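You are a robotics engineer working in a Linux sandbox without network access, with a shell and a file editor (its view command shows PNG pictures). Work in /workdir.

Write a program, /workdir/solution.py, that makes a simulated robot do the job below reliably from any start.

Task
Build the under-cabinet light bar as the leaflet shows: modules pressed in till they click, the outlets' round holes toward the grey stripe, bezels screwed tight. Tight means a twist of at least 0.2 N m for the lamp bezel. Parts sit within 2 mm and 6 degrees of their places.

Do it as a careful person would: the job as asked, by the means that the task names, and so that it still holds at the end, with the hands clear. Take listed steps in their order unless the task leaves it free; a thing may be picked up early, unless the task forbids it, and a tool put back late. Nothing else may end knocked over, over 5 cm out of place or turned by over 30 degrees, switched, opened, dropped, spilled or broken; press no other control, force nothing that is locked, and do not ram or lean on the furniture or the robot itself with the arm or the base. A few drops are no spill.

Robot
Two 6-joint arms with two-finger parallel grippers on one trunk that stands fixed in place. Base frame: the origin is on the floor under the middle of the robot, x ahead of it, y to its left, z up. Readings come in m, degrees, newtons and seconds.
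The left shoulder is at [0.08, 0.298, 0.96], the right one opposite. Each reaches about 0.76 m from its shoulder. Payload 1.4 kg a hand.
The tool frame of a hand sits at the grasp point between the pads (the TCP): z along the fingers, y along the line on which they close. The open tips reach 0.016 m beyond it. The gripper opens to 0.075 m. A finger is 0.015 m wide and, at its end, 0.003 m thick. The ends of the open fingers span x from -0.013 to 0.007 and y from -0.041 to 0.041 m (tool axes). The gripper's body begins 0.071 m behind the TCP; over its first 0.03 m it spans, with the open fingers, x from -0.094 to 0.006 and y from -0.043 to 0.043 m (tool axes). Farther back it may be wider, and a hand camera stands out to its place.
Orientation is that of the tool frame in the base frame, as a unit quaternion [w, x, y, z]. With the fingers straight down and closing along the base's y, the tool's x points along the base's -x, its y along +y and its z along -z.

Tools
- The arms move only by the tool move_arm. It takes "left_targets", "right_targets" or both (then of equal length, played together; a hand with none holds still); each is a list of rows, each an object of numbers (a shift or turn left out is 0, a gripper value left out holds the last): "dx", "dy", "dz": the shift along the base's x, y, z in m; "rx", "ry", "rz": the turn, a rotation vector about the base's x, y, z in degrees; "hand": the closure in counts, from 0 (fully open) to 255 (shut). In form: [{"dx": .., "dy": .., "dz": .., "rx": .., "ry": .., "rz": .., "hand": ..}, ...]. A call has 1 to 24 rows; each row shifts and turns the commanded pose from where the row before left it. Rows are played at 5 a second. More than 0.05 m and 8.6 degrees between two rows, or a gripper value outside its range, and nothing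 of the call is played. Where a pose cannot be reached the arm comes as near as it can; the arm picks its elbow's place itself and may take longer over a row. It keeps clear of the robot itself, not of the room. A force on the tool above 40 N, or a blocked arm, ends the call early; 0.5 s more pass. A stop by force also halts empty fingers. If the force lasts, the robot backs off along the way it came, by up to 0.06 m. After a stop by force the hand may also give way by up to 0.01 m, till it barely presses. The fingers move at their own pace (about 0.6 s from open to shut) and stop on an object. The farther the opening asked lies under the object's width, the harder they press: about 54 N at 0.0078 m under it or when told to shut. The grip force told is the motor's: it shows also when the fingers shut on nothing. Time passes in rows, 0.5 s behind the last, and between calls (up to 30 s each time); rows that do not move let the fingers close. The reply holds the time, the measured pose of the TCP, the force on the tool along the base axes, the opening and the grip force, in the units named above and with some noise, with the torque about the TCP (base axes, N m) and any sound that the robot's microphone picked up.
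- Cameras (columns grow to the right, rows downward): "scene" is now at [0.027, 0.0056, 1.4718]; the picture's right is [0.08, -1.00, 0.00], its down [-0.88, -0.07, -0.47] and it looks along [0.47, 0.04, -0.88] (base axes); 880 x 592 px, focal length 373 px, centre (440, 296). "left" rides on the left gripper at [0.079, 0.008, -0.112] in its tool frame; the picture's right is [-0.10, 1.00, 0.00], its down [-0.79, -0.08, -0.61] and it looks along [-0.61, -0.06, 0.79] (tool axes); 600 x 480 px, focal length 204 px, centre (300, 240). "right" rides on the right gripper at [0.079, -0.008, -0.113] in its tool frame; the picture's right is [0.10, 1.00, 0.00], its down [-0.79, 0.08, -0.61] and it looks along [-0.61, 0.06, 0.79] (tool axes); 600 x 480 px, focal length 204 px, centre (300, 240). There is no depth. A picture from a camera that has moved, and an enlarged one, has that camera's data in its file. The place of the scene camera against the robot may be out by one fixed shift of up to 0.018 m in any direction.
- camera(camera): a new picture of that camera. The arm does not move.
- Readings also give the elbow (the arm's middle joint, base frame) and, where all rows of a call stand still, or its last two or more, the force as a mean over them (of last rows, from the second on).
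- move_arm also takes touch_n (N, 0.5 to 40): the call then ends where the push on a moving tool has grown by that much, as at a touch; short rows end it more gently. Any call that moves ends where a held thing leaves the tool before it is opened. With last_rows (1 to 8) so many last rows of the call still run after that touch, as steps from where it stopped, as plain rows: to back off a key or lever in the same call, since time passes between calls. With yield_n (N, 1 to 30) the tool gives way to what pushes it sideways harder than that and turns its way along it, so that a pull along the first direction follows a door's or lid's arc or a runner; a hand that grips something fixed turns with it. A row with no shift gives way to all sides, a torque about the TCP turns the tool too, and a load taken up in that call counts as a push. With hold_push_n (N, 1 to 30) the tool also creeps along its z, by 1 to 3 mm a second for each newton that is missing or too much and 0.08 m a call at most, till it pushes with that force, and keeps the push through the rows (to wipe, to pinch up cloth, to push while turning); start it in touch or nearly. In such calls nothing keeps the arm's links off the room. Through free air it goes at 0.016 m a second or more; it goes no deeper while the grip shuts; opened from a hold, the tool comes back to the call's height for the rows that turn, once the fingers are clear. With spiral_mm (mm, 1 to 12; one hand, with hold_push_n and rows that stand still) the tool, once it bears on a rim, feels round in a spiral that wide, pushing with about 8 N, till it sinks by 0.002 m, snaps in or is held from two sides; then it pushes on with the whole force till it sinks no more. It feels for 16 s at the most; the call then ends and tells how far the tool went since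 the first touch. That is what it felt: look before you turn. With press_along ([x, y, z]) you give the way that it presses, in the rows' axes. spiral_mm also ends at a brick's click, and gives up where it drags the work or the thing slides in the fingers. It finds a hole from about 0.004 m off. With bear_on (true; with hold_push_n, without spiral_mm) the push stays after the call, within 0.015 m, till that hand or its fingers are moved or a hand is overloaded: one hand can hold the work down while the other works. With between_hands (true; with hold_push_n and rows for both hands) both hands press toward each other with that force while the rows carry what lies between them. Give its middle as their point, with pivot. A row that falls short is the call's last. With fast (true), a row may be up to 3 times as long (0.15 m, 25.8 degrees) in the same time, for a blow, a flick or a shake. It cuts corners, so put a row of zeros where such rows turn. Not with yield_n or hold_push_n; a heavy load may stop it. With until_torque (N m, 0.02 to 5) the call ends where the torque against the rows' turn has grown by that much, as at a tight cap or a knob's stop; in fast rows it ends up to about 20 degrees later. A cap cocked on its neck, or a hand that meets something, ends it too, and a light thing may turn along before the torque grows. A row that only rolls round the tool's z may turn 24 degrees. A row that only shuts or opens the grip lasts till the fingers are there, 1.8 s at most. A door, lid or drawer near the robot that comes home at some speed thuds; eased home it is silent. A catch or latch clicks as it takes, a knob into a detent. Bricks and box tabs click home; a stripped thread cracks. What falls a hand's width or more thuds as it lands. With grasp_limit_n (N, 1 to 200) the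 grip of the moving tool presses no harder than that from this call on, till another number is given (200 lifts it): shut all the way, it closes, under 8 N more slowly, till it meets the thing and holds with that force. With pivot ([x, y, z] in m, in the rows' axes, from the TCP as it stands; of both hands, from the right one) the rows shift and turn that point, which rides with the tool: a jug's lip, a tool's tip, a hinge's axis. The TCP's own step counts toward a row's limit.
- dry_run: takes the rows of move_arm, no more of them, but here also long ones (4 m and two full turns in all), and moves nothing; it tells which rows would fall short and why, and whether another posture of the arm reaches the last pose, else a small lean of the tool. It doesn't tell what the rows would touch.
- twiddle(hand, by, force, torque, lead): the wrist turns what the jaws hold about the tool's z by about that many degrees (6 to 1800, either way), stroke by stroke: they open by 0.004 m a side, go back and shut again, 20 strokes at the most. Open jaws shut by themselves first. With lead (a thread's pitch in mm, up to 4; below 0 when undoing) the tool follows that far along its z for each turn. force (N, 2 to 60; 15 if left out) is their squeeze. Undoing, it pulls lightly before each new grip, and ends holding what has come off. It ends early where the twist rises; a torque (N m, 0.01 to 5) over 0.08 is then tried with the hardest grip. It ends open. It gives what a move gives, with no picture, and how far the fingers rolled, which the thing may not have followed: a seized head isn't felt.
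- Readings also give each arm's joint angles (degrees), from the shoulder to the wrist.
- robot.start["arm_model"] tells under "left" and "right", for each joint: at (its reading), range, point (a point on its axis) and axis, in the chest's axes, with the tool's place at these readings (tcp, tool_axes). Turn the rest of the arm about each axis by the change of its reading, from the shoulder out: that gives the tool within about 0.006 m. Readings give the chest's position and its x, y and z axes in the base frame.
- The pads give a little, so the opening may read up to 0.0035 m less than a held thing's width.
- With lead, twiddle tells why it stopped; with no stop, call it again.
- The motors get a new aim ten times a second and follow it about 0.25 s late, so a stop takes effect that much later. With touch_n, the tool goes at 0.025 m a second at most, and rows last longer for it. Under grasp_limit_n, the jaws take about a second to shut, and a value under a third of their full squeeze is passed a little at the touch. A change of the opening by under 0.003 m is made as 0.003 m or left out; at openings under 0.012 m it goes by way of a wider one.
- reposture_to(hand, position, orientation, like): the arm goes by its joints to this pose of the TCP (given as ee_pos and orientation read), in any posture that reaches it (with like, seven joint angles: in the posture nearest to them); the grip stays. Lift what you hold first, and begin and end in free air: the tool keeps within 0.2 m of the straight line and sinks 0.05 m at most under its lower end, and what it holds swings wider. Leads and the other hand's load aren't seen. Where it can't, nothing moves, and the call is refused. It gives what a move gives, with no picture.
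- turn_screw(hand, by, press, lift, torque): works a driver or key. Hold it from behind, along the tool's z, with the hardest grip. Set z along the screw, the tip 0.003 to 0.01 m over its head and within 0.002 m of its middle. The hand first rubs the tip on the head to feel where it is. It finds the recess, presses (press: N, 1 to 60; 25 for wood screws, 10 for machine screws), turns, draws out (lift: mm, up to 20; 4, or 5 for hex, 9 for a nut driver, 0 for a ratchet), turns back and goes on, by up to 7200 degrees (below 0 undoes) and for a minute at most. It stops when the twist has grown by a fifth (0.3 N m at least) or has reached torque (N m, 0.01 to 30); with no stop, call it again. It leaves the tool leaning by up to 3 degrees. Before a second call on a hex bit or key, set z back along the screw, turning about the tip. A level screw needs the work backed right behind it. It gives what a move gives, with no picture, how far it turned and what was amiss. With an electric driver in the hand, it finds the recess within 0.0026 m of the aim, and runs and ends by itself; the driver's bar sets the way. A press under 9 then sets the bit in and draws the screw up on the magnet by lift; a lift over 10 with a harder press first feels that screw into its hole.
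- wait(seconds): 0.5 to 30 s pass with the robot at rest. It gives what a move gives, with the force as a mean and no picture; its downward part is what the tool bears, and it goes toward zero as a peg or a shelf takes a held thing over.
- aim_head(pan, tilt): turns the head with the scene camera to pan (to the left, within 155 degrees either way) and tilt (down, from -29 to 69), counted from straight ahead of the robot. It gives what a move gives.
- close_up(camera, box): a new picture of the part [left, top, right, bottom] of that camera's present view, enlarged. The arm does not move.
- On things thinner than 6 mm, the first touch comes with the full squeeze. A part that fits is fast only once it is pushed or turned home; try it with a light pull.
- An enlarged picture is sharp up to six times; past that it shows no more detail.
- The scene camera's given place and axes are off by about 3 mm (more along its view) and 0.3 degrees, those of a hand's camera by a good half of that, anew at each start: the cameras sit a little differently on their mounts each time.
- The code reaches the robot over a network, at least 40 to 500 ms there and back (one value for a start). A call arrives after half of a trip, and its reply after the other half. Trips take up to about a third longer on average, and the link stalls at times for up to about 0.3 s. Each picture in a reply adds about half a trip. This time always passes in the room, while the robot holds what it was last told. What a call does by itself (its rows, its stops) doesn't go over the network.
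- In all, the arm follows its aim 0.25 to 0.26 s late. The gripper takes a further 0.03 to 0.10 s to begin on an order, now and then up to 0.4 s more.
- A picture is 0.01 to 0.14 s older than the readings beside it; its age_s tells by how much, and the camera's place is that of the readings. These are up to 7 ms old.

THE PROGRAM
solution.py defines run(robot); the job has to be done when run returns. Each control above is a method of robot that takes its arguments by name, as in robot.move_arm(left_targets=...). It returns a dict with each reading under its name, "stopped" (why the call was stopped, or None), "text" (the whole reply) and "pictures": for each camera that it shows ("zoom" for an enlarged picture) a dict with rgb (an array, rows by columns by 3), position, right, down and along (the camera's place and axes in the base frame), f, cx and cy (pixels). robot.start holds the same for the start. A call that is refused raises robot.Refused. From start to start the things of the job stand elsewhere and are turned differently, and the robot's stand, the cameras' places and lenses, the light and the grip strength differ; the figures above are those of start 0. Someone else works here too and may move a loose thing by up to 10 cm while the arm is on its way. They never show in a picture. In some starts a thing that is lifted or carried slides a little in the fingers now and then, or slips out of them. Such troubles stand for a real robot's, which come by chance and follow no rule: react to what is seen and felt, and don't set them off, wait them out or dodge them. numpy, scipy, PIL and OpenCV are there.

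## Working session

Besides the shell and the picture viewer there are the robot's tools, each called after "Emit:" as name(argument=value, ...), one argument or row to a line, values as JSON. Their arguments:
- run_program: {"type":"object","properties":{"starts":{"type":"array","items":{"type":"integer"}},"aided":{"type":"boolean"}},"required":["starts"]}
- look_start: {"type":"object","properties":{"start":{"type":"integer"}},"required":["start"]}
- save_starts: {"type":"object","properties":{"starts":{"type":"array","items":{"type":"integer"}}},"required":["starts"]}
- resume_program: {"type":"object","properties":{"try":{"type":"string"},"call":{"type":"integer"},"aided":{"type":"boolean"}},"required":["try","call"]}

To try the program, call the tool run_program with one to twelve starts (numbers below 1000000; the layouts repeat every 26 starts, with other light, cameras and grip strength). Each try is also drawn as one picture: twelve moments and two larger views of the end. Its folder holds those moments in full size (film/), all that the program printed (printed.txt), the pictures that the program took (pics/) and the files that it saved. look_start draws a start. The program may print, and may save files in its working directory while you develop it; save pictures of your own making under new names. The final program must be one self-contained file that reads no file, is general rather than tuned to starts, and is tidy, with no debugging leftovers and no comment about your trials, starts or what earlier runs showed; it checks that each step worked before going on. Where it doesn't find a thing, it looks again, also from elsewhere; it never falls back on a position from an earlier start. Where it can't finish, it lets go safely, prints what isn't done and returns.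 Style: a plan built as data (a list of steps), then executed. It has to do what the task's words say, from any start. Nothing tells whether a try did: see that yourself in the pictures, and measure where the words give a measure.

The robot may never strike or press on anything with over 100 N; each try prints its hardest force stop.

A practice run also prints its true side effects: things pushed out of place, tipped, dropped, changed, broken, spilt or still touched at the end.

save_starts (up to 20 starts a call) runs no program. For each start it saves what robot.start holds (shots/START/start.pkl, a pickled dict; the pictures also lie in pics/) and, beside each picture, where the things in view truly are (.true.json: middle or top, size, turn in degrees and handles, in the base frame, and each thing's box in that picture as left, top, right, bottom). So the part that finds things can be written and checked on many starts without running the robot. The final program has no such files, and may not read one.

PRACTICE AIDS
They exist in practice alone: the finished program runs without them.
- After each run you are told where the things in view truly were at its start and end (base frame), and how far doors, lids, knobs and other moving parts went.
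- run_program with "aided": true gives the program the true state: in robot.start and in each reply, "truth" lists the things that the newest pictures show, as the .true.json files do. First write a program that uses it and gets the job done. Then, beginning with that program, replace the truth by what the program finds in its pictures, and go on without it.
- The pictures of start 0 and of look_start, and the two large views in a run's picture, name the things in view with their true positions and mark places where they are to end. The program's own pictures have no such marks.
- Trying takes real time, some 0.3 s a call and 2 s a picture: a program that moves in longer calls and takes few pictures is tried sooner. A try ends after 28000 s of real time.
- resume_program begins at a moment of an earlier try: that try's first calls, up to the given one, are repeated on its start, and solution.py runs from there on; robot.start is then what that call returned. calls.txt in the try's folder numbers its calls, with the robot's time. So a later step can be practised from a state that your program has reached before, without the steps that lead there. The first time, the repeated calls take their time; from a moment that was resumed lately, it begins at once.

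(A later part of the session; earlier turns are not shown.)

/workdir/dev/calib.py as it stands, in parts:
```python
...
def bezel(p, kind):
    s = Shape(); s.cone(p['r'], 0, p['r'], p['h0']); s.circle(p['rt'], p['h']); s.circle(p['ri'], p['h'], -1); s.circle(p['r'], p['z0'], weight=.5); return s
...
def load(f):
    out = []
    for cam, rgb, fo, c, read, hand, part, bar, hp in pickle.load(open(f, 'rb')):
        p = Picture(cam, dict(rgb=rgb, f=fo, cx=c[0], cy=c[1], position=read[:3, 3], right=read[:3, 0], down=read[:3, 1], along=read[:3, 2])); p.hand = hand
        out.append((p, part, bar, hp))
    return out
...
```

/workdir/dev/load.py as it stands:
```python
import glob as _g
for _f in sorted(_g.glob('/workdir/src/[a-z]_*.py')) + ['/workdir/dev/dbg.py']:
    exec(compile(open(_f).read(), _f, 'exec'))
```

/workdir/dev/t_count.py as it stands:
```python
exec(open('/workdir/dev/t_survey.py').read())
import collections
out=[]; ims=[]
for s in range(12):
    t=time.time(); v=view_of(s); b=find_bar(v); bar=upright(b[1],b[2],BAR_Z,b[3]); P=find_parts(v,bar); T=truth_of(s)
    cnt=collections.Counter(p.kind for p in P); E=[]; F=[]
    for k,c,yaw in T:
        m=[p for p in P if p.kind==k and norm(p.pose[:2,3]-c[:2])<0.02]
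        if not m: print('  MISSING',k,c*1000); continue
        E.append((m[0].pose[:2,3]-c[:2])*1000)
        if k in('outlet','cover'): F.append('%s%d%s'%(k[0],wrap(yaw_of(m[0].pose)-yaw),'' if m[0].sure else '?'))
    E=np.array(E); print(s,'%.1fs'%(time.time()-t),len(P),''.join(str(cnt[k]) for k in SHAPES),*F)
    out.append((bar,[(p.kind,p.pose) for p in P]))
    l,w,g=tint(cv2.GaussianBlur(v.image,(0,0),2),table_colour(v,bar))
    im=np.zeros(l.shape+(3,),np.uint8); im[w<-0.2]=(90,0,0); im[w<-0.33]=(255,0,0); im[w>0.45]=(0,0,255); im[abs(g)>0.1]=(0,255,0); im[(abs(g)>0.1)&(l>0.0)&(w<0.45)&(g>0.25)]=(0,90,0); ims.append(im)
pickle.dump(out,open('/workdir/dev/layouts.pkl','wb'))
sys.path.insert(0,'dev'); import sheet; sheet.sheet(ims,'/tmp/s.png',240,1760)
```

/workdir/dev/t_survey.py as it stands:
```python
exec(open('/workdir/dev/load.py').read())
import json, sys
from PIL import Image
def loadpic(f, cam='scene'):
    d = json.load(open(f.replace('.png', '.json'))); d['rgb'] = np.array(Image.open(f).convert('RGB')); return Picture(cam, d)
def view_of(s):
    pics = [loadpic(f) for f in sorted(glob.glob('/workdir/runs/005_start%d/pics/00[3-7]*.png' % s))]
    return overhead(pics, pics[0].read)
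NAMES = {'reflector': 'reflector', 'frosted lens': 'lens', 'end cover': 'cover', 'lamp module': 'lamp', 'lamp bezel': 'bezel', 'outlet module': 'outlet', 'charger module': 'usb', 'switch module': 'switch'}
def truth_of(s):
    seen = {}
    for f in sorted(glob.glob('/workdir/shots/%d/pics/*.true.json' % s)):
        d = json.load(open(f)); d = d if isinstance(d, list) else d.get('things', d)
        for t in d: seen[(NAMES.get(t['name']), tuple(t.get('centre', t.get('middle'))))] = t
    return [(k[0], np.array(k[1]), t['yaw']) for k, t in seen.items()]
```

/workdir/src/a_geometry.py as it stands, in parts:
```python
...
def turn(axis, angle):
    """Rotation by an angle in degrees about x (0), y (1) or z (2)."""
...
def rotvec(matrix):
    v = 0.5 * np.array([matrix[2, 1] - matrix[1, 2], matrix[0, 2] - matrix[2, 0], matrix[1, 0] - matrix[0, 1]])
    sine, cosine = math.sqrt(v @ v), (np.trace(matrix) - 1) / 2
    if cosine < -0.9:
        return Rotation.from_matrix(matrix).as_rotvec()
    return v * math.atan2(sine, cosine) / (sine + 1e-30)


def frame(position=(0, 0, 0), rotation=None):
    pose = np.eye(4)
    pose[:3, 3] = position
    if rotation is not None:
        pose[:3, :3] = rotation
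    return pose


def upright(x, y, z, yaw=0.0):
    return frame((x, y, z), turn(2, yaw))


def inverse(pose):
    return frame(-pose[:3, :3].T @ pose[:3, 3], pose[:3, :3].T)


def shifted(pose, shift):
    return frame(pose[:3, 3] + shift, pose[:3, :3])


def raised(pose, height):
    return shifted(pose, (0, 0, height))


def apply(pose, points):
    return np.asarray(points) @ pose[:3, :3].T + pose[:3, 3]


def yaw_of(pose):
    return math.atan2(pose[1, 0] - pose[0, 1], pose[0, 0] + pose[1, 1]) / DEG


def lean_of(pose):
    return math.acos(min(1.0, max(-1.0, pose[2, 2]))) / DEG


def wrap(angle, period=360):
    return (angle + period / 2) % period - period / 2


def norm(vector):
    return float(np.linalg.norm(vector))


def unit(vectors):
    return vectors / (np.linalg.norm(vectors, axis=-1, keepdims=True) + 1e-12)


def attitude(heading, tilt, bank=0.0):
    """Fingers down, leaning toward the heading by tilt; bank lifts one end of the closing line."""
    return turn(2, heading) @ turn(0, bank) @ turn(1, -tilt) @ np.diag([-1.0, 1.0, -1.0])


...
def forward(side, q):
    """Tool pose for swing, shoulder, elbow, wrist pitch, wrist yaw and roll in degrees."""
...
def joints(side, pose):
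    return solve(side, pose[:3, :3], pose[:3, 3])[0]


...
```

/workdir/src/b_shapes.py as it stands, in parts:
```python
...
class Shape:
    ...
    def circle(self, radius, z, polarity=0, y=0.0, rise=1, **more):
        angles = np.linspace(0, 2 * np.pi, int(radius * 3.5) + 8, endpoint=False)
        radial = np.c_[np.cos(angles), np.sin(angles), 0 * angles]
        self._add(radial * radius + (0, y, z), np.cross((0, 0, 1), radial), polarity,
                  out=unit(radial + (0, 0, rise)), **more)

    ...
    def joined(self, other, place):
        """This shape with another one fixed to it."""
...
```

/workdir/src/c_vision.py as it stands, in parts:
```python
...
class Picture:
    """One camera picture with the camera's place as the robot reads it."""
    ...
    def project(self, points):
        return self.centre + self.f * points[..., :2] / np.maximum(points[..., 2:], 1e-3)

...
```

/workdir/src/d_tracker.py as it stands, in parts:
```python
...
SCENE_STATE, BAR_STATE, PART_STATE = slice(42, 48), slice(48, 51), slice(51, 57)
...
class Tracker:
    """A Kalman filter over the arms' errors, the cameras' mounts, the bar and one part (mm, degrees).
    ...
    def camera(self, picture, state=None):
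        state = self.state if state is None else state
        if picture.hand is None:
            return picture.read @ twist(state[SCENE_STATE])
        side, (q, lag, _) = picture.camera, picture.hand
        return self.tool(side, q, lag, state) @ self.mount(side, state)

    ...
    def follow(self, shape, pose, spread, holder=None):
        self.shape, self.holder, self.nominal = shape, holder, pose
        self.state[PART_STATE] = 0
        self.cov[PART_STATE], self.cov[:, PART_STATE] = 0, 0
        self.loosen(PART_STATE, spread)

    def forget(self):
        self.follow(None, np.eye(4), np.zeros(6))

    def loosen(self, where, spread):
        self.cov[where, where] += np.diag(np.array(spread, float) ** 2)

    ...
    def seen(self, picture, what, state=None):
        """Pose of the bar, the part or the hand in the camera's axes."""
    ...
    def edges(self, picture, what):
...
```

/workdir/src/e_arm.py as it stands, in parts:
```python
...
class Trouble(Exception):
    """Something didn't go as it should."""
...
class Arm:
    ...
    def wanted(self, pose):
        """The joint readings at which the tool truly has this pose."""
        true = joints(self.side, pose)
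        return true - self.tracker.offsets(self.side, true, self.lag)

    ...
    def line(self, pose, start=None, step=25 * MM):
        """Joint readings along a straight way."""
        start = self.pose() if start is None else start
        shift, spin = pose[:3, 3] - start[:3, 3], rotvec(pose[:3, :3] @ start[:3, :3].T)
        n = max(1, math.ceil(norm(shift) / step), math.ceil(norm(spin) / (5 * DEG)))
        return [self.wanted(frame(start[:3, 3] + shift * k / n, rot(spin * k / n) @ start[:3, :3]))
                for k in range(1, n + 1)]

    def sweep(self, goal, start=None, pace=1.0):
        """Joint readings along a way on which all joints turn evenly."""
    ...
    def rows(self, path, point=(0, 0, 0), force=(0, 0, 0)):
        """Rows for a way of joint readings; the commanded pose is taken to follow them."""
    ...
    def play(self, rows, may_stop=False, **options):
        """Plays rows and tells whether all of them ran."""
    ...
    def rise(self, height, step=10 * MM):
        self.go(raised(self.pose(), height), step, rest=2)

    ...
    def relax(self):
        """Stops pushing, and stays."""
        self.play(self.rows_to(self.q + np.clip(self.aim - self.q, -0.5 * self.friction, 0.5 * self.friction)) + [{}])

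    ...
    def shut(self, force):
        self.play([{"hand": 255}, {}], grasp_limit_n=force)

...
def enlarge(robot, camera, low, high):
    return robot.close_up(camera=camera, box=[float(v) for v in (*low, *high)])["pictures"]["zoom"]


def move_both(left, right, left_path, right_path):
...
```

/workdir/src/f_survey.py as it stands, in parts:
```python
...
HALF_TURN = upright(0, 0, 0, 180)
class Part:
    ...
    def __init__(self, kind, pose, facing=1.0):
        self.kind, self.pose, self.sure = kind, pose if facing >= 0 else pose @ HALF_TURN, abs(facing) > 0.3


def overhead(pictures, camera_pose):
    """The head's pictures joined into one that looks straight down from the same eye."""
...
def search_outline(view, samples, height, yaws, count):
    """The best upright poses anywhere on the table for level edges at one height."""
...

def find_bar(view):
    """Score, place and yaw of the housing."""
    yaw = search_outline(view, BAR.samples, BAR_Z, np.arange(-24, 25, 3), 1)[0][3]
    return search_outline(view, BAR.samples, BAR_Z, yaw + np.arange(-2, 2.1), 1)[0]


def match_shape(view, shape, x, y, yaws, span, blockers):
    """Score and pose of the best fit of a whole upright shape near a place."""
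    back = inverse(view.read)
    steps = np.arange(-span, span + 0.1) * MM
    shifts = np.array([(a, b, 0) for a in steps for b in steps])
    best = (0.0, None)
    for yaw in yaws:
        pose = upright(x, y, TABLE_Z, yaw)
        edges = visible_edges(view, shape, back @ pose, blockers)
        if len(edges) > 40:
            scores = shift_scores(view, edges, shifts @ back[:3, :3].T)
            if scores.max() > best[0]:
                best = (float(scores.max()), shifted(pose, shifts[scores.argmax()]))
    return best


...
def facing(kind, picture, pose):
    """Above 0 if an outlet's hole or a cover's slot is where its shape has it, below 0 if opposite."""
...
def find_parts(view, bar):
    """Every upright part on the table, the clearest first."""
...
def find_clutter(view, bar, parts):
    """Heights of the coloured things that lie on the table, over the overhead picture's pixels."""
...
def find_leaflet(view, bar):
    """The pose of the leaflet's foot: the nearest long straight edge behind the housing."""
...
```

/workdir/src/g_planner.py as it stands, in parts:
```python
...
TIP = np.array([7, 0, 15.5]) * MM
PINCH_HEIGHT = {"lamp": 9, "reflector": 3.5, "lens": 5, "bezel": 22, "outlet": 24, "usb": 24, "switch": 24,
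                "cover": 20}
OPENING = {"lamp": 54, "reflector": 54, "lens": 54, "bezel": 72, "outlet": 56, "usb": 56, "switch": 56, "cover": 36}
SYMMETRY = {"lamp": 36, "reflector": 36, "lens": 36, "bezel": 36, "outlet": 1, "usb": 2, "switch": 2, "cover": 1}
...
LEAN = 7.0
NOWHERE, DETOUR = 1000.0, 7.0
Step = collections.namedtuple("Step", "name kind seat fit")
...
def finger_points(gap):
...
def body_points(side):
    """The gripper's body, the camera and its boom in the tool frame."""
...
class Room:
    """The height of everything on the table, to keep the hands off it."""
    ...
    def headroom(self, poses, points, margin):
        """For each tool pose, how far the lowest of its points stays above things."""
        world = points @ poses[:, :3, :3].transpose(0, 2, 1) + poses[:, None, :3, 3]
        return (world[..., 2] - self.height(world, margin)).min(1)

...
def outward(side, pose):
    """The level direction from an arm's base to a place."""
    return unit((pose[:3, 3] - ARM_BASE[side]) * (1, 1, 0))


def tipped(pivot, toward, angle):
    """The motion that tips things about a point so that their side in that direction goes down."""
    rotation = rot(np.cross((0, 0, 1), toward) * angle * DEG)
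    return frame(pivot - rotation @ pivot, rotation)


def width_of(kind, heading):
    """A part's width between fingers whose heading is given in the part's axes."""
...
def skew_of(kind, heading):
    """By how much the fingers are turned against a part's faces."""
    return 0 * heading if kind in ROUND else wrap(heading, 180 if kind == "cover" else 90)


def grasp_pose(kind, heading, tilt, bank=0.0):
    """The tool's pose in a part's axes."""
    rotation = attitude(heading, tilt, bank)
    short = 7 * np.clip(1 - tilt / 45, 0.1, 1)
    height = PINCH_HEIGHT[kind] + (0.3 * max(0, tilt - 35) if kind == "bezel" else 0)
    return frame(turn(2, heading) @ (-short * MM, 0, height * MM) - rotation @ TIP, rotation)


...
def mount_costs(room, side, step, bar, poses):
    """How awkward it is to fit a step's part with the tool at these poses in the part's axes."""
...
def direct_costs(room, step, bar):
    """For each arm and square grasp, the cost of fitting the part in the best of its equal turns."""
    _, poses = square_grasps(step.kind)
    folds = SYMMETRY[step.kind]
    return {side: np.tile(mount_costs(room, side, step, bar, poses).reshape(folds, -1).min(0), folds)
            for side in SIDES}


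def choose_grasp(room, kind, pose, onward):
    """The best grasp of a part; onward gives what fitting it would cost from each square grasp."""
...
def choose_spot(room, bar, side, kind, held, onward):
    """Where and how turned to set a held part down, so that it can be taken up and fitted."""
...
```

```bash
cd /workdir; cat > src/h_bench.py <<'E'
# ---------------------------------------------------------------- keeping track of the table

CALIBRATION_VIEWS = [(0.45, 0.16, 0.88, -10, 15), (0.56, 0.16, 0.88, -20, 38), (0.50, 0.18, 0.87, 40, 15),
                     (0.47, 0.20, 0.87, -85, 20), (0.36, 0.17, 0.87, -30, 25), (0.46, 0.16, 0.86, -20, 0)]
TILES = list(itertools.product([(0.5, 0.84), (0.18, 0.53)], [(0.15, 0.58), (-0.2, 0.2), (-0.58, -0.15)]))
NUDGED = (1.5, 1.5, 0.3)
FOUND = 0.42


class Bench:
    """Knows what lies where, and moves the hands about above it."""

    def __init__(self, robot, kinds):
        self.robot, self.tracker = robot, Tracker()
        self.arms = {side: Arm(robot, self.tracker, side) for side in SIDES}
        self.needed = collections.Counter(kinds)
        self.parts, self.clutter, self.leaflet, self.home = [], None, None, None

    def room(self, without=None):
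        loose = [(SHAPES[part.kind], part.pose) for part in self.parts if part is not without]
        return Room(self.clutter, [(self.tracker.built, self.tracker.bar()), (LEAFLET, self.leaflet)] + loose)

    def begin(self):
        """Finds the housing, uses it to learn the arms' and cameras' errors, and then finds the parts."""
        tracker, arms = self.tracker, list(self.arms.values())
        self.robot.aim_head(pan=0, tilt=56)
        move_both(*arms, *(arm.sweep(PARK_JOINTS[arm.side]) for arm in arms))
        picture = self.head_picture()
        tracker.place_bar(*find_bar(overhead([picture], picture.read), BAR)[1:], (30, 30, 5))
        if tracker.fit([picture], "bar", 6) < 0.5:
            raise Trouble("the housing isn't to be seen")
        fitted = collections.Counter()
        for x, y, z, heading, tilt in CALIBRATION_VIEWS:
            poses = [frame((x, y * sign, z), attitude(heading * sign, tilt)) for sign in (1, -1)]
            move_both(*arms, *(arm.sweep(arm.wanted(pose)) for arm, pose in zip(arms, poses)))
            for arm in arms:
                span, rolls = [(40, np.arange(-8, 9, 2)), (25, np.arange(-6, 7, 2)), (20, (0,)), (10, (0,))][
                    min(3, fitted[arm.side])]
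                fitted[arm.side] += tracker.fit([arm.picture()], "bar", span, rolls, least=0.6) >= 0.6
        move_both(*arms, *(arm.sweep(PARK_JOINTS[arm.side]) for arm in arms))
        log("calibrated", dict(fitted), tracker.state[BAR_STATE], tracker.state[SCENE_STATE])  #D
        if min(fitted[side] for side in SIDES) < 3:
            raise Trouble("the hand cameras don't make out the housing")
        self.home = tracker.bar()
        self.survey()

    def head_picture(self):
        return Picture("scene", self.robot.camera(camera="scene")["pictures"]["scene"])

    def head_view(self):
        """The table as the head sees it, in detail. The housing's place is brought up to date."""
        tracker, whole = self.tracker, self.head_picture()
        pictures, eye = [whole], tracker.camera(whole)
        for xs, ys in TILES:
            corners = whole.project(apply(inverse(eye), list(itertools.product(xs, ys, (TABLE_Z, BAR_Z)))))
            low, high = (np.clip(corner, 0, whole.size).round() for corner in (corners.min(0), corners.max(0)))
            pictures.append(Picture("scene", enlarge(self.robot, "scene", low, high)))
        view = overhead(pictures, eye)
        _, x, y, yaw = find_bar(view, tracker.built)
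        if norm((x, y) - tracker.bar()[:2, 3]) > 6 * MM or abs(yaw - yaw_of(tracker.bar())) > 2:
            tracker.place_bar(x, y, yaw, (5, 5, 1.5))
        share = tracker.fit([whole], "bar", 6)
        log("head: bar %.2f" % share, tracker.state[BAR_STATE], (x, y, yaw))  #D
        return view

    def survey(self):
        """Looks for all parts that are still to be fitted."""
        for arm in self.arms.values():
            self.park(arm)
        self.tracker.forget()
        view = self.head_view()
        bar = self.tracker.bar()
        found = find_parts(view, bar)
        self.parts = [part for kind, count in self.needed.items()
                      for part in [other for other in found if other.kind == kind][:count]]
        self.clutter, self.leaflet = find_clutter(view, bar, found), find_leaflet(view, bar)
        log("survey", len(found), *["%s(%d,%d)%s" % (p.kind, *p.pose[:2, 3] * 1000, "" if p.sure else "?") for p in self.parts])  #D
        keep(view.rgb, "survey")  #D

    def travel(self, arm, goal):
        """Goes up as far as is needed to clear things, across, and straight down to the goal."""
        tracker, room, start = self.tracker, self.room(), arm.pose()
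        points = [finger_points(arm.gap), body_points(arm.side)]
        if tracker.holder == arm.side:
            points += [apply(tracker.part(), hull) for hull in tracker.shape.hulls]
        for level in np.arange(min(start[2, 3], goal[2, 3]), 0.97, 0.012):
            ends = [raised(pose, max(0, level - pose[2, 3])) for pose in (start, goal)]
            way = np.linspace(*(joints(arm.side, pose) for pose in ends), 60)
            if room.headroom(np.array([forward(arm.side, q) for q in way]), np.vstack(points), 12).min() > 14 * MM:
                break
        if level > start[2, 3] + 2 * MM:
            arm.go(ends[0], 15 * MM, rest=1)
        across = arm.sweep(arm.wanted(ends[1]), pace=0.8)
        if level > goal[2, 3] + 2 * MM:
            arm.follow(across, rest=2)
            arm.go(goal, 10 * MM)
        else:
            arm.follow(across)

    def park(self, arm):
        if abs(arm.q - PARK_JOINTS[arm.side]).max() > 6:
            self.travel(arm, forward(arm.side, PARK_JOINTS[arm.side]))

    def call_up(self, side):
        """One arm, with the other one out of its way."""
        self.park(self.arms[SIDES[side == SIDES[0]]])
        return self.arms[side]

    def look(self, arm, span, wide=False, rolls=(0,)):
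        """Fits the followed part, and in a wide look the housing too.

        Returns the enlarged picture and the shares of the part's and the housing's edges that were found.
        """
        tracker, housing = self.tracker, 0.0
        pictures = [arm.picture()] if wide else []
        corners = np.vstack(tracker.shape.hulls)
        middle = apply(tracker.seen(arm.view(), "part"), corners.mean(0))
        pictures.append(arm.picture(middle, 0.05 if wide else np.ptp(corners, axis=0).max() / 2 + (10 + span) * MM))
        if wide:
            housing = tracker.fit(pictures, "bar", 8, least=0.6)
        share = tracker.fit(pictures[-1:], "part", span, rolls, least=FOUND)
        shown(tracker, pictures, share, housing, wide)  #D
        return pictures[-1], share, housing

    def viewpoints(self, place, axis=None):
        """Arms and poses that show a place from several sides; an axis is one to look along."""
        room, options = self.room(), []
        for side, back in itertools.product(SIDES, (0.0, 0.05, 0.1)):
            away = outward(side, place)
            angles = list(itertools.product(math.atan2(away[1], away[0]) / DEG + np.arange(-75, 76, 15), (5, 20, 35)))
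            poses = np.array([frame(place[:3, 3] - back * away + (0, 0, 0.09), attitude(*pair)) for pair in angles])
            rays = unit(place[:3, 3] - (poses @ self.tracker.mounts[side])[:, :3, 3])
            costs = room.cost(side, poses, OPEN) + 20 * back - (0 if axis is None else 8 * abs(rays @ axis))
            options += [(cost, side, pose, ray) for cost, pose, ray in zip(costs, poses, rays) if cost < 20]
        options.sort(key=lambda option: option[0])
        while options:
            _, side, pose, ray = options[0]
            yield side, pose
            options = [option for option in options if option[3] @ ray < 0.9]
E
cat > src/i_handler.py <<'E'
# ---------------------------------------------------------------- taking up and setting down

GRIP = {"cover": 40, "reflector": 25, "lens": 25, "bezel": 25}
FULL_GRIP = 200


def height_of(kind):
    return max(hull[:, 2].max() for hull in SHAPES[kind].hulls)


def squeezed(kind, held):
    """Where a part ends up in the tool frame once the pads have squared and centred it."""
    closing = held[1, :3] * (1, 1, 0)
    if kind not in ROUND:
        closing[0 if kind == "cover" else abs(closing[:2]).argmin()] = 0
    swing = np.cross(held[:3, :3] @ unit(closing), (0, 1, 0))
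    rotation = rot(unit(swing) * math.asin(min(1.0, norm(swing)))) @ held[:3, :3]
    pinch = np.array([0, 0, PINCH_HEIGHT[kind] + 4]) * MM
    return frame(apply(held, pinch) * (1, 0, 1) - rotation @ pinch, rotation)


class Handler(Bench):
    """Takes parts up and sets them down."""

    def __init__(self, robot, kinds):
        super().__init__(robot, kinds)
        self.held = None

    def sight(self, arm, part):
        """Finds a loose part exactly. Tells whether it lies as was thought."""
        rolls = (0,) if part.kind in ROUND else (-6, 0, 6)
        picture, share, _ = self.look(arm, 14, wide=True, rolls=rolls)
        if share < FOUND:
            raise Trouble(f"the {part.kind} isn't where it was")
        pose = self.tracker.part()
        sense = facing(part.kind, picture, self.tracker.seen(picture, "part"))
        log("  sighted", part.kind, rel(inverse(part.pose) @ pose), "facing %.2f" % sense)  #D
        same = norm(pose[:3, 3] - part.pose[:3, 3]) < 10 * MM and sense > -0.3
        part.pose, part.sure = pose if sense > -0.3 else pose @ HALF_TURN, part.sure or abs(sense) > 0.3
        return same

    def watch(self, part):
        self.tracker.follow(SHAPES[part.kind], part.pose, (6, 6, 0.1, 0, 0, 0 if part.kind in ROUND else 5))

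    def inspect(self, part):
        """Looks at a part from close by till it is clear which way it faces."""
        axis = part.pose[:3, 1] if part.kind == "cover" else None
        for side, pose in itertools.islice(self.viewpoints(part.pose, axis), 4):
            arm = self.call_up(side)
            arm.spread(OPEN)
            self.travel(arm, pose)
            self.watch(part)
            self.sight(arm, part)
            if part.sure:
                return
        raise Trouble(f"it isn't clear which way the {part.kind} faces")

    def take(self, part, grasp):
        """Takes up a part. Returns the arm, or nothing if the part turned out to lie otherwise."""
        arm, tracker, kind = self.call_up(grasp.side), self.tracker, part.kind
        hold = grasp_pose(kind, grasp.heading, grasp.tilt, grasp.bank)
        away = turn(2, grasp.heading) @ turn(0, grasp.bank)[:, 2]
        top = height_of(kind) - PINCH_HEIGHT[kind] * MM
        square = not (grasp.bank or skew_of(kind, grasp.heading))

        def tool(up):
            return tracker.part() @ shifted(hold, up * away)

        self.watch(part)
        arm.spread(grasp.opening)
        self.travel(arm, tool(top + 22 * MM))
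        if not self.sight(arm, part):
            return None
        self.settle(arm, tool(top + 6 * MM), (4, 2.5, 5))
        arm.go(tool(0), 5 * MM)
        if self.look(arm, 3)[1] < FOUND:
            raise Trouble(f"the {kind} isn't between the fingers")
        self.settle(arm, tool(0), (3, 3.5, 1.5))
        if not square:
            arm.shut(6)
        arm.shut(GRIP.get(kind, FULL_GRIP))
        log("  shut", "%.1f" % (arm.gap * 1000))  #D
        if not -4.5 * MM < arm.gap - width_of(kind, grasp.heading) < 2 * MM:
            raise Trouble(f"the fingers didn't get hold of the {kind}")
        spread = (1.5, 1.5, 1.5, 1.5, 1.5, 1.5) if square else (6, 4, 4, 4, 8, 4)
        tracker.follow(SHAPES[kind], squeezed(kind, inverse(arm.pose()) @ tracker.part()), spread, arm.side)
        self.parts.remove(part)
        self.held = part
        arm.rise(25 * MM)
        self.check_hold(arm, 4 if square else 12)
        return arm

    def settle(self, arm, pose, within):
        """Goes to a pose till the tool is so near (mm): along the heading, the closing line and upward."""
        axes = np.array([np.cross(pose[:3, 1], (0, 0, 1)), pose[:3, 1], (0, 0, 1)])
        for _ in range(4):
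            log("  settle", axes @ (arm.pose() - pose)[:3, 3] * 1000)  #D
            if (abs(axes @ (arm.pose() - pose)[:3, 3]) < np.array(within) * MM).all():
                return
            arm.go(pose, 6 * MM)

    def check_hold(self, arm, span=4):
        """Finds how the part lies in the fingers now."""
        if self.look(arm, span)[1] < 0.55:
            self.tracker.loosen(PART_STATE, (5, 5, 5, 6, 6, 6))
            if self.look(arm, 14, rolls=(-10, 0, 10))[1] < FOUND:
                raise Trouble(f"the {self.held.kind} isn't in the fingers as it should be")

    def tool_for(self, pose):
        """The tool's pose that gives the held part this one."""
        return pose @ inverse(self.tracker.part())

    def release(self, arm, by=9 * MM):
        """Lets go; the tracker goes on following the part."""
        tracker = self.tracker
        arm.relax()
        pose = arm.pose() @ tracker.part()
        arm.spread(min(OPEN, arm.gap + by))
        tracker.follow(tracker.shape, pose, (1.5, 1.5, 1.5, 2, 2, 2))
        self.held = None

    def set_down(self, arm, place):
        part, tracker = self.held, self.tracker
        self.travel(arm, self.tool_for(raised(place, 16 * MM)))
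        tracker.loosen(PART_STATE, np.ones(6))
        self.check_hold(arm)
        arm.go(self.tool_for(raised(place, 3 * MM)), 4 * MM, rest=1)
        arm.bear([(self.tool_for(place), force * DOWN) for force in (1, 2, 3)], tracker.part()[:3, 3], rest=2)
        self.release(arm, OPENING[part.kind] * MM - arm.gap)
        part.pose = upright(*tracker.part()[:2, 3], TABLE_Z, yaw_of(tracker.part()))
        log("  set down", rel(inverse(place) @ tracker.part()))  #D
        self.parts.append(part)
        arm.rise(height_of(part.kind) - (PINCH_HEIGHT[part.kind] - 15) * MM)

    def put_by(self, arm, step):
        """Sets the held part down where it can be taken up well for its step."""
        room, bar = self.room(), self.tracker.bar()
        cost, place = choose_spot(room, bar, arm.side, step.kind, self.tracker.part(), direct_costs(room, step, bar))
        if cost >= NOWHERE:
            raise Trouble(f"there is no room to set the {step.kind} down")
        self.set_down(arm, place)

    def choose(self, step):
        """The part that suits a step best, and the grasp for it."""
        bar, options = self.tracker.bar(), []
        for part in self.parts:
            if part.kind == step.kind:
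                room = self.room(without=part)
                grasp = choose_grasp(room, part.kind, part.pose, direct_costs(room, step, bar))
                options.append((grasp.cost - 6 * part.pose[1, 3], part, grasp))
        if not options:
            raise Trouble(f"no {step.kind} was found")
        _, part, grasp = min(options, key=lambda option: option[0])
        log("choose", part.kind, rel(part.pose)[[0, 1, 5]], grasp.side, np.array([grasp.cost, grasp.opening * 1000, *grasp[3:]]))  #D
        if grasp.cost >= NOWHERE:
            raise Trouble(f"the {step.kind} is out of reach")
        return part, grasp

    def fetch(self, step):
        """Gets a part into a hand such that it can be fitted. Returns the arm and the seat, turned to suit."""
        for _ in range(8):
            part, grasp = self.choose(step)
            if not part.sure:
                self.inspect(part)
                continue
            arm = self.take(part, grasp)
            if arm is None:
                continue
            folds = SYMMETRY[step.kind]
            turns = np.array([upright(0, 0, 0, 360 * k / folds) for k in range(folds)])
            poses = turns @ inverse(self.tracker.part())
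            costs = mount_costs(self.room(), arm.side, step, self.tracker.bar(), poses)
            log("  mount cost %.1f" % costs.min(), "held", rel(inverse(grasp_pose(step.kind, grasp.heading - skew_of(step.kind, grasp.heading), grasp.tilt)) @ inverse(self.tracker.part())))  #D
            allowed = DETOUR + (grasp.tilt / 30) ** 2 + 1 + 3 * part.set_downs
            if costs.min() < allowed and not (grasp.bank or skew_of(step.kind, grasp.heading)):
                return arm, step.seat @ turns[costs.argmin()]
            self.put_by(arm, step)
            part.set_downs += 1
        raise Trouble(f"no good hold on the {step.kind} was found")
E
cat > src/j_fitter.py <<'E'
# ---------------------------------------------------------------- fitting

Entry = collections.namedtuple("Entry", "height reach back inside")
ENTRIES = {"cover": Entry(24, -20, 3.5, 16), "lamp": Entry(5.8, 19, 3.5, 3.2), "reflector": Entry(4.1, -9, 2.5, 1.9),
           "lens": Entry(3.5, 16, 2.5, 1.7), **dict.fromkeys(MODULES, Entry(21.2, 22, 5, 3.5))}
SIDE_PUSHES = (1.6, 2.3, 3.0, 3.7, 4.4)
NUDGES = [(0, 0), (0, 0), (-1.5, 1.5), (-1.5, -1.5), (1.5, 0), (-2.5, 0), (0, 2.5), (0, -2.5)]
PRESSES = (8, 12, 16, 20, 23, 26, 29, 32)
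FEEL = 3.0


class Fitter(Handler):
    """Fits parts to the housing."""

    def offset(self, arm, seat):
        """The followed part's pose in its seat's axes."""
        tracker = self.tracker
        pose = arm.pose() @ tracker.part() if tracker.holder else tracker.part()
        return inverse(tracker.bar() @ seat) @ pose

    def depth(self, arm, seat):
        """How many mm the part still has to sink."""
        return self.offset(arm, seat)[2, 3] / MM

    def look_at_work(self, arm, span=4):
        """Finds the housing and the followed part in one look."""
        tracker = self.tracker
        tracker.loosen(BAR_STATE, NUDGED)
        tracker.loosen(PART_STATE, np.ones(6))
        _, part, housing = self.look(arm, span, wide=True)
        if housing < 0.6:
            raise Trouble("the housing isn't where it was")
        if part < 0.55 and tracker.holder:
            self.check_hold(arm)
        return part

    def lean_in(self, arm, kind, seat, nudge):
        """Dips one edge of the part into its seat, slides it till it meets the wall, and rights it."""
        tracker, entry = self.tracker, ENTRIES[kind]
        axes = tracker.bar()[:3, :3]
        lead, inboard = outward(arm.side, tracker.bar() @ seat), np.zeros(3)
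        if kind in MODULES:
            lead = axes @ unit(np.sign(lead @ axes) * (1, 1, 0))
        if kind == "cover":
            lead, inboard = axes[:, 0], -np.sign(seat[1, 3]) * axes[:, 1]
        aside = (nudge[0] * lead + nudge[1] * np.cross((0, 0, 1), lead) * (kind != "cover")) * MM

        def tool(lean, back, up, out=0.0):
            pose = raised(tracker.bar() @ seat, entry.height * MM)
            pose = tipped(pose[:3, 3] + lead * entry.reach * MM, lead, lean * LEAN * np.sign(entry.reach)) @ pose
            return self.tool_for(shifted(pose, aside - (back * lead + up * DOWN + out * inboard) * MM))

        def bear(tag, *keys):
            arm.bear(keys, tracker.part()[:3, 3])
            log("  %-8s" % tag, rel(inverse(frame(rotation=seat[:3, :3].T)) @ self.offset(arm, seat) @ frame(rotation=seat[:3, :3].T)), np.round(keys[-1][1], 1), arm.reply[arm.side + "_ft_force"])  #D

        self.approach(arm, tool(1, entry.back, 14, 4))
        self.look_at_work(arm)
        arm.go(tool(1, entry.back, 4, 4), 3 * MM)
        hug = 1.8 * inboard
        if kind == "cover":
            self.settle(arm, tool(1, entry.back, 1.5, 3), (2.5, 2.5, 1.5))
            arm.play(arm.rows(arm.line(tool(1, entry.back, 1.5)), tracker.part()[:3, 3], hug) + [{}] * 2)
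            log("  hugged  ", rel(self.offset(arm, seat)))  #D
        else:
            arm.go(tool(1, entry.back, -2), 2 * MM, rest=0)
        bear("dipped", *[(tool(1, entry.back, -2), hug + share * FEEL * DOWN) for share in (0.3, 0.6, 1)])
        dipped, push = self.depth(arm, seat), 0 * lead
        for strength in SIDE_PUSHES:
            left = (tool(1, -1, -2) - arm.pose())[:3, 3] * (1, 1, 0)
            if self.depth(arm, seat) < dipped - 2.5 or left @ lead < -1.2 * MM:
                push = 0 * lead
                break
            push = strength * (lead if kind == "cover" else unit(left + lead * MM))
            bear("slid", (tool(1, 0, -2), hug + push + FEEL * DOWN))
        bear("righted", *[(tool(lean, 0, -2), hug + 0.6 * push + FEEL * DOWN) for lean in (0.67, 0.33, 0)])
        floor, before = entry.inside - 4 if kind == "cover" else 0, np.inf
        while floor + 1 < self.depth(arm, seat) < before - 0.7:
            before = self.depth(arm, seat)
            pose = raised(tracker.bar() @ seat, max(floor, before - 4) * MM)
            bear("sunk", *[(self.tool_for(pose), (FEEL + 1) * DOWN)] * 2)
        arm.relax()

    def approach(self, arm, pose):
        if norm((arm.pose() - pose)[:2, 3]) > 15 * MM or norm(rotvec(arm.pose()[:3, :3].T @ pose[:3, :3])) > 0.2:
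            self.travel(arm, pose)
        else:
            arm.go(pose, 6 * MM)

    def insert(self, arm, kind, seat):
        """Brings the held part well into its seat."""
        entry = ENTRIES[kind]
        for nudge in NUDGES:
            self.lean_in(arm, kind, seat, nudge)
            self.look_at_work(arm)
            offset = self.offset(arm, seat)
            log("  in?", rel(offset))  #D
            if offset[2, 3] < entry.inside * MM and norm(offset[:2, 3]) < 2.5 * MM:
                return
            arm.rise((entry.height + 8) * MM - offset[2, 3], 4 * MM)
        raise Trouble(f"the {kind} doesn't go into its seat")

    def press(self, arm, pose, point):
        """Pushes down harder and harder till there is a click or the arm can do no more."""
        arm.lag[:] = 0
        for force in PRESSES:
            if arm.clicked or not arm.bear([(pose, (force - less) * DOWN) for less in (2, 0)], point, 2, may_stop=True):
                break
            log("  press", force, arm.reply[arm.side + "_ft_force"], (arm.pose() - pose)[:3, 3] * 1000, arm.clicked)  #D
        if not arm.reply["stopped"]:
            arm.bear([(pose, share * force * DOWN) for share in (0.6, 0.3, 0)], point, 2)
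        else: log("  press stopped", force, arm.reply["stopped"], arm.clicked)  #D
        self.tracker.loosen(BAR_STATE, NUDGED)
        return arm.clicked

    def push_home(self, arm, kind, seat, up):
        """Presses a part that stands in its seat, so many mm short of home, with the fingertips."""
        tracker, gap = self.tracker, {"cover": 0, "lamp": 24 * MM}.get(kind, 25 * MM)
        top = {"cover": 30, "lamp": 15.6}.get(kind, 32) * MM
        tip, room = np.array([5, 0, 15.5]) * MM, self.room()
        headings = np.arange(0, 360, 10 if kind in ROUND else 90 if kind in MODULES else 180)
        angles = np.array(list(itertools.product(headings, np.arange(3, 46, 3))))
        poses = np.array([frame((0, 0, top) - attitude(*pair) @ tip, attitude(*pair)) for pair in angles])
        costs = room.cost(arm.side, raised(tracker.bar() @ seat, 4 * MM) @ poses, gap) + (angles[:, 1] / 20) ** 2
        if costs.min() >= NOWHERE:
            raise Trouble(f"the {kind} can't be pressed")

        def tool(height):
            return raised(tracker.bar() @ seat, height * MM) @ poses[costs.argmin()]

        arm.spread(gap)
        self.approach(arm, tool(up + 16))
        self.look_at_work(arm)
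        self.settle(arm, tool(up + 5), (3, 1.5, 3))
        arm.go(tool(up), 3 * MM, rest=0)
        for height in np.arange(up, -2, -2):
            arm.bear([(tool(max(0, height)), 4 * DOWN)], tip)
        log("  tips on", angles[costs.argmin()], (arm.pose() - tool(0))[:3, 3] * 1000)  #D
        clicked = self.press(arm, tool(0), tip)
        arm.rise(30 * MM)
        return clicked

    def inspect_seat(self, arm, seat):
        """How the released part sits: how far off (mm) and how far askew (degrees)."""
        self.tracker.loosen(PART_STATE, (1, 1, 3, 1, 1, 1))
        if self.look_at_work(arm, 6) < FOUND:
            raise Trouble("the fitted part isn't to be seen")
        offset = self.offset(arm, seat)
        log("  sits", rel(offset))  #D
        return norm(offset[:3, 3]) / MM, lean_of(offset)

    def fit_cover(self, arm, kind, seat):
        self.insert(arm, kind, seat)
        self.release(arm)
        arm.rise(30 * MM)
        self.tracker.loosen(PART_STATE, (0, 0, 8, 0, 0, 0))
        self.look_at_work(arm, 12)
        log("  sits", rel(self.offset(arm, seat)))  #D
        arm.clicked = False
        self.push_home(arm, kind, seat, max(0.0, self.depth(arm, seat)))
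        self.tracker.follow(SHAPES[kind], self.tracker.bar() @ seat, np.ones(6))
        self.inspect_seat(arm, seat)

    def click_in(self, arm, kind, seat):
        arm.clicked = False
        self.insert(arm, kind, seat)
        clicked = self.press(arm, self.tool_for(self.tracker.bar() @ seat), self.tracker.part()[:3, 3])
        self.release(arm, 8 * MM)
        arm.rise(30 * MM)
        self.inspect_seat(arm, seat)
        if not clicked and not self.push_home(arm, kind, seat, 1.5):
            log("NO CLICK")  #D

    def lay_in(self, arm, kind, seat):
        self.insert(arm, kind, seat)
        arm.bear([(self.tool_for(self.tracker.bar() @ seat), FEEL * DOWN)], self.tracker.part()[:3, 3], 2)
        self.release(arm)
        arm.rise(25 * MM)
        self.inspect_seat(arm, seat)

    def screw_on(self, arm, kind, seat):
        tracker = self.tracker

        def above(height):
            return self.tool_for(raised(tracker.bar() @ seat, height * MM))

        self.travel(arm, above(48))
        self.look_at_work(arm)
        self.settle(arm, above(38), (2, 2, 3))
        arm.go(above(8), 3 * MM, rest=0)
        arm.bear([(above(6), force * DOWN) for force in (1, 2, 3)], tracker.part()[:3, 3], 2)
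        arm.relax()
        self.look_at_work(arm)
        log("  on?", rel(self.offset(arm, seat)))  #D
        self.release(arm, 14 * MM)
        self.tighten(arm, seat)
        arm.rise(35 * MM)
        tracker.follow(SHAPES[kind], tracker.bar() @ seat, np.ones(6))
        self.inspect_seat(arm, seat)

    def tighten(self, arm, seat):
        tracker = self.tracker
        place = raised(upright(*seat[:3, 3]), 3 * MM)
        headings, tilt = choose_stroke(self.room(), arm.side, tracker.bar() @ place)
        log("  stroke", headings[0], headings[-1], tilt)  #D

        def stroke(some):
            return [arm.wanted(tracker.bar() @ place @ grasp_pose("bezel", heading, tilt)) for heading in some]

        now = wrap(yaw_of(inverse(tracker.bar()) @ arm.pose() @ np.diag([-1, 1, -1, 1])))
        arm.follow(stroke(np.linspace(now, headings[0], 2 + int(abs(now - headings[0]) / 7))))
        turned = 0.0
        while turned < 1800:
            tracker.loosen(BAR_STATE, (1, 1, 0.3))
            share = tracker.fit([arm.picture()], "bar", 6, least=0.6)
            arm.shut(22)
            start, point = arm.pose(), inverse(grasp_pose("bezel", 0, tilt))[:3, 3]
            ran = arm.play(arm.rows(stroke(headings[1:]), point, FEEL * DOWN) + [{}], True, until_torque=0.4)
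            turned -= yaw_of(arm.pose() @ inverse(start))
            log("  turned %.0f" % turned, "%.2f" % share, tracker.state[BAR_STATE], "gap %.1f" % (arm.gap * 1000), arm.reply[arm.side + "_ft_torque"], arm.reply["stopped"] or "")  #D
            arm.relax()
            arm.spread(70 * MM)
            if not ran and turned > 900:
                return
            now = wrap(yaw_of(inverse(tracker.bar()) @ arm.pose() @ np.diag([-1, 1, -1, 1])))
            arm.follow(stroke(np.linspace(now, headings[0], 2 + int(abs(now - headings[0]) / 7))))
        raise Trouble("the bezel doesn't come tight")

    def do(self, step):
        arm, seat = self.fetch(step)
        step.fit(self, arm, step.kind, seat)
        self.tracker.built = self.tracker.built.joined(SHAPES[step.kind], step.seat)
        self.tracker.forget()
        self.needed[step.kind] -= 1
E
cat > src/k_main.py <<'E'
# ---------------------------------------------------------------- the job

def make_plan():
    """The leaflet's steps. Seats are in the housing's axes: x away from the grey stripe, y to the left."""
    def seat(y, z, yaw=0):
        return upright(0, y * MM, z * MM, yaw)

    plan = [Step("left end cover", "cover", seat(222.75, -30), Fitter.fit_cover),
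            Step("right end cover", "cover", seat(-222.75, -30, 180), Fitter.fit_cover)]
    modules = [("first outlet", "outlet"), ("second outlet", "outlet"), ("USB module", "usb"), ("switch", "switch")]
    plan += [Step(name, kind, seat(y, -21.2, 180), Fitter.click_in) for (name, kind), y in zip(modules, POCKETS)]
    for kind, z, fit in (("lamp", 0, Fitter.click_in), ("reflector", 16.5, Fitter.lay_in),
                         ("lens", 23, Fitter.lay_in), ("bezel", 0, Fitter.screw_on)):
        plan += [Step(f"{where} {kind}", kind, seat(y, z), fit)
                 for where, y in zip(("left", "middle", "right"), SOCKETS)]
    return plan
E
python - <<'E'
p='/workdir/src/g_planner.py'; s=open(p).read()
s+='''

def choose_stroke(room, side, place):
    """Headings, clockwise, and the tilt for the longest easy stroke round a bezel."""
    away = inverse(place)[:3, :3] @ outward(side, place)
    headings = math.atan2(away[1], away[0]) / DEG + np.arange(90, -91, -6)
    options = []
    for tilt in np.arange(0, 43, 3):
        costs = room.cost(side, np.array([place @ grasp_pose("bezel", heading, tilt) for heading in headings]), 0.07)
        for count in range(5, 19):
            worst = np.lib.stride_tricks.sliding_window_view(costs, count).max(1)
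            first = worst.argmin()
            options.append((worst[first] + 70 / count + (tilt / 25) ** 2, tilt, first, count))
    _, tilt, first, count = min(options)
    return headings[first:first + count], tilt
'''
open(p,'w').write(s)
p='/workdir/src/f_survey.py'; s=open(p).read()
s=s.replace('''abs(facing) > 0.3
''','''abs(facing) > 0.3
        self.set_downs = 0
''',1)
old=s[s.index("def find_bar"):s.index("def match_shape")]
s=s.replace(old,'''def find_bar(view, built):
    """Score, place and yaw of the housing."""
    level = built.samples[(abs(built.samples[:, 2]) < 7 * MM) & (built.samples[:, 9] != 0)]
    yaw = search_outline(view, level, BAR_Z, np.arange(-36, 37, 3), 1)[0][3]
    return search_outline(view, level, BAR_Z, yaw + np.arange(-2, 2.1), 1)[0]


''')
open(p,'w').write(s)
p='/workdir/src/d_tracker.py'; s=open(p).read()
s=s.replace('''    def forget(self):''','''    def place_bar(self, x, y, yaw, spread):
        self.state[BAR_STATE] = x / MM, y / MM, yaw
        self.cov[BAR_STATE], self.cov[:, BAR_STATE] = 0, 0
        self.loosen(BAR_STATE, spread)

    def forget(self):''')
open(p,'w').write(s)
E
sed -i 's/find_bar(v)/find_bar(v,BAR)/' dev/t_count.py
cat > dev/dbg.py <<'E'
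"""development helpers, exec'd after the sources"""
import pickle, os, time, glob, sys, traceback
np.set_printoptions(suppress=True, linewidth=250, precision=1)
_dev = {'n': 0, 'robot': None}
def log(*a): print('%4d' % (_dev['robot'].n if _dev['robot'] else 0), *a)
def overlay(tr, picture, whats, up=1.5):
    im = cv2.resize(picture.rgb[:, :, ::-1], None, fx=up, fy=up, interpolation=cv2.INTER_CUBIC)
    for what in whats:
        e = tr.edges(picture, what)
        for u, v in picture.project(e[:, :3]) * up - 0.5:
            cv2.circle(im, (int(u * 16), int(v * 16)), 14, (255, 0, 255) if what == 'part' else (0, 160, 0), -1, cv2.LINE_AA, 4)
    return im
def _name(tag):
    os.makedirs('fits', exist_ok=True); return 'fits/%04d_%s.jpg' % (_dev['robot'].n, tag)
def keep(rgb, tag): cv2.imwrite(_name(tag), rgb[:, :, ::-1], [1, 85])
def shown(tr, pictures, share, housing, wide):
    cv2.imwrite(_name('look'), np.hstack([overlay(tr, p, ['bar', 'part'] if wide else ['part'], 720 / p.size[1]) for p in pictures]), [1, 85])
    log('  look %.2f' % share, tr.state[PART_STATE], *(['bar %.2f' % housing, tr.state[BAR_STATE]] if wide else []))
def rel(T):
    return np.r_[T[:3, 3] * 1000, rotvec(T[:3, :3]) / DEG].round(1)
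class Counted:
    def __init__(self, robot, n=0): self.__dict__.update(robot=robot, n=n, time=0); _dev['robot'] = self
    def __getattr__(self, k):
        v = getattr(self.robot, k)
        if not callable(v) or k == 'Refused': return v
        def call(**a):
            self.__dict__['n'] += 1
            r = v(**a); self.__dict__['time'] = r.get('time_s', self.time)
            for l in r['text'].split('\n'):
                if l.startswith('heard'): log('  **', l)
            if r.get('stopped') and 'until_torque' not in a: log('  ** STOP', r['stopped'][:200])
            return r
        return call
def ckpt(cell, name):
    r = cell.robot
    for a in cell.arms.values(): a.reply = {k: v for k, v in a.reply.items() if k != 'pictures'}
    state = dict(n=r.n, start=r.start, tracker=dict(cell.tracker.__dict__), arms={s: {k: v for k, v in a.__dict__.items() if k not in ('robot', 'tracker')} for s, a in cell.arms.items()},
                 cell={k: v for k, v in cell.__dict__.items() if k not in ('robot', 'tracker', 'arms')})
    class P(pickle.Pickler):
        def persistent_id(self, o):
            if isinstance(o, Shape):
                for k, s in SHAPES.items():
                    if s is o: return ('shape', k)
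            if type(o).__name__ in ('Part', 'Shape'): return ('obj', type(o).__name__, id(o), o.__dict__)
    with open('ck_%s.pkl' % name, 'wb') as f: P(f).dump(state)
    log('CKPT', name, 't=%.0f' % r.time)
def restore(robot, path, Cell):
    memo = {}
    class U(pickle.Unpickler):
        def persistent_load(self, p):
            if p[0] == 'shape': return SHAPES[p[1]]
            if p[2] not in memo: memo[p[2]] = object.__new__(globals()[p[1]]); memo[p[2]].__dict__.update(p[3])
            return memo[p[2]]
    state = U(open(path, 'rb')).load()
    r = Counted(robot, state['n']); r.__dict__['start'] = state['start']
    cell = Cell(r, []); cell.__dict__.update(state['cell']); cell.tracker.__dict__.update(state['tracker'])
    for s, a in cell.arms.items(): a.__dict__.update(state['arms'][s])
    return cell
def truth(robot, *names, camera='scene'):
    for t in robot.camera(camera=camera).get('truth', []):
        if any(n in t['name'] for n in names): log('   T', t['name'], t['centre'], t['yaw'], t['tilt'], {k: v for k, v in t.items() if k not in ('name', 'centre', 'size', 'yaw', 'tilt', 'foot_top_z', 'box')})
def quiet():
    """keeps the tool's reply short: the log goes to out.txt"""
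    sys.stdout = open('out.txt', 'w', buffering=1)
E
cat > solution.py <<'E'
exec(open('/workdir/dev/load.py').read())
def run(robot):
    quiet(); plan = make_plan()
    c = Fitter(Counted(robot), [s.kind for s in plan])
    try:
        c.begin(); ckpt(c, '0')
        for k, step in enumerate(plan[:3]):
            log('=====', step.name); c.do(step); ckpt(c, str(k + 1))
    except Exception: print(traceback.format_exc())
E
python -c "exec(open('/workdir/dev/load.py').read())"; python dev/t_count.py
```

```text
0 6.9s 18 21123333 c-89 c-90 o-90 o89?
1 7.1s 18 21123333 c-90? c-89 o-89 o-90
2 7.0s 18 21123333 c-89 c-90 o-89 o-88
3 7.0s 18 21123333 c-91 c-89 o-89 o-88
4 7.1s 18 21123333 c-91 c-90 o-90 o-88
5 6.8s 18 21123333 c-89 c-91 o-89 o-90
6 6.6s 18 21123333 c-90 c-90 o-91 o-91
7 6.8s 18 21123333 c-89 c-91 o-89 o-89
8 6.8s 18 21123333 c-89 c-88 o-89 o-90?
9 7.0s 19 31123333 c-88? c-89 o-90 o-89
10 7.1s 18 21123333 c-90 c-90 o-88 o-91
11 7.0s 18 21123333 c-90 c-89 o-89 o-91
```

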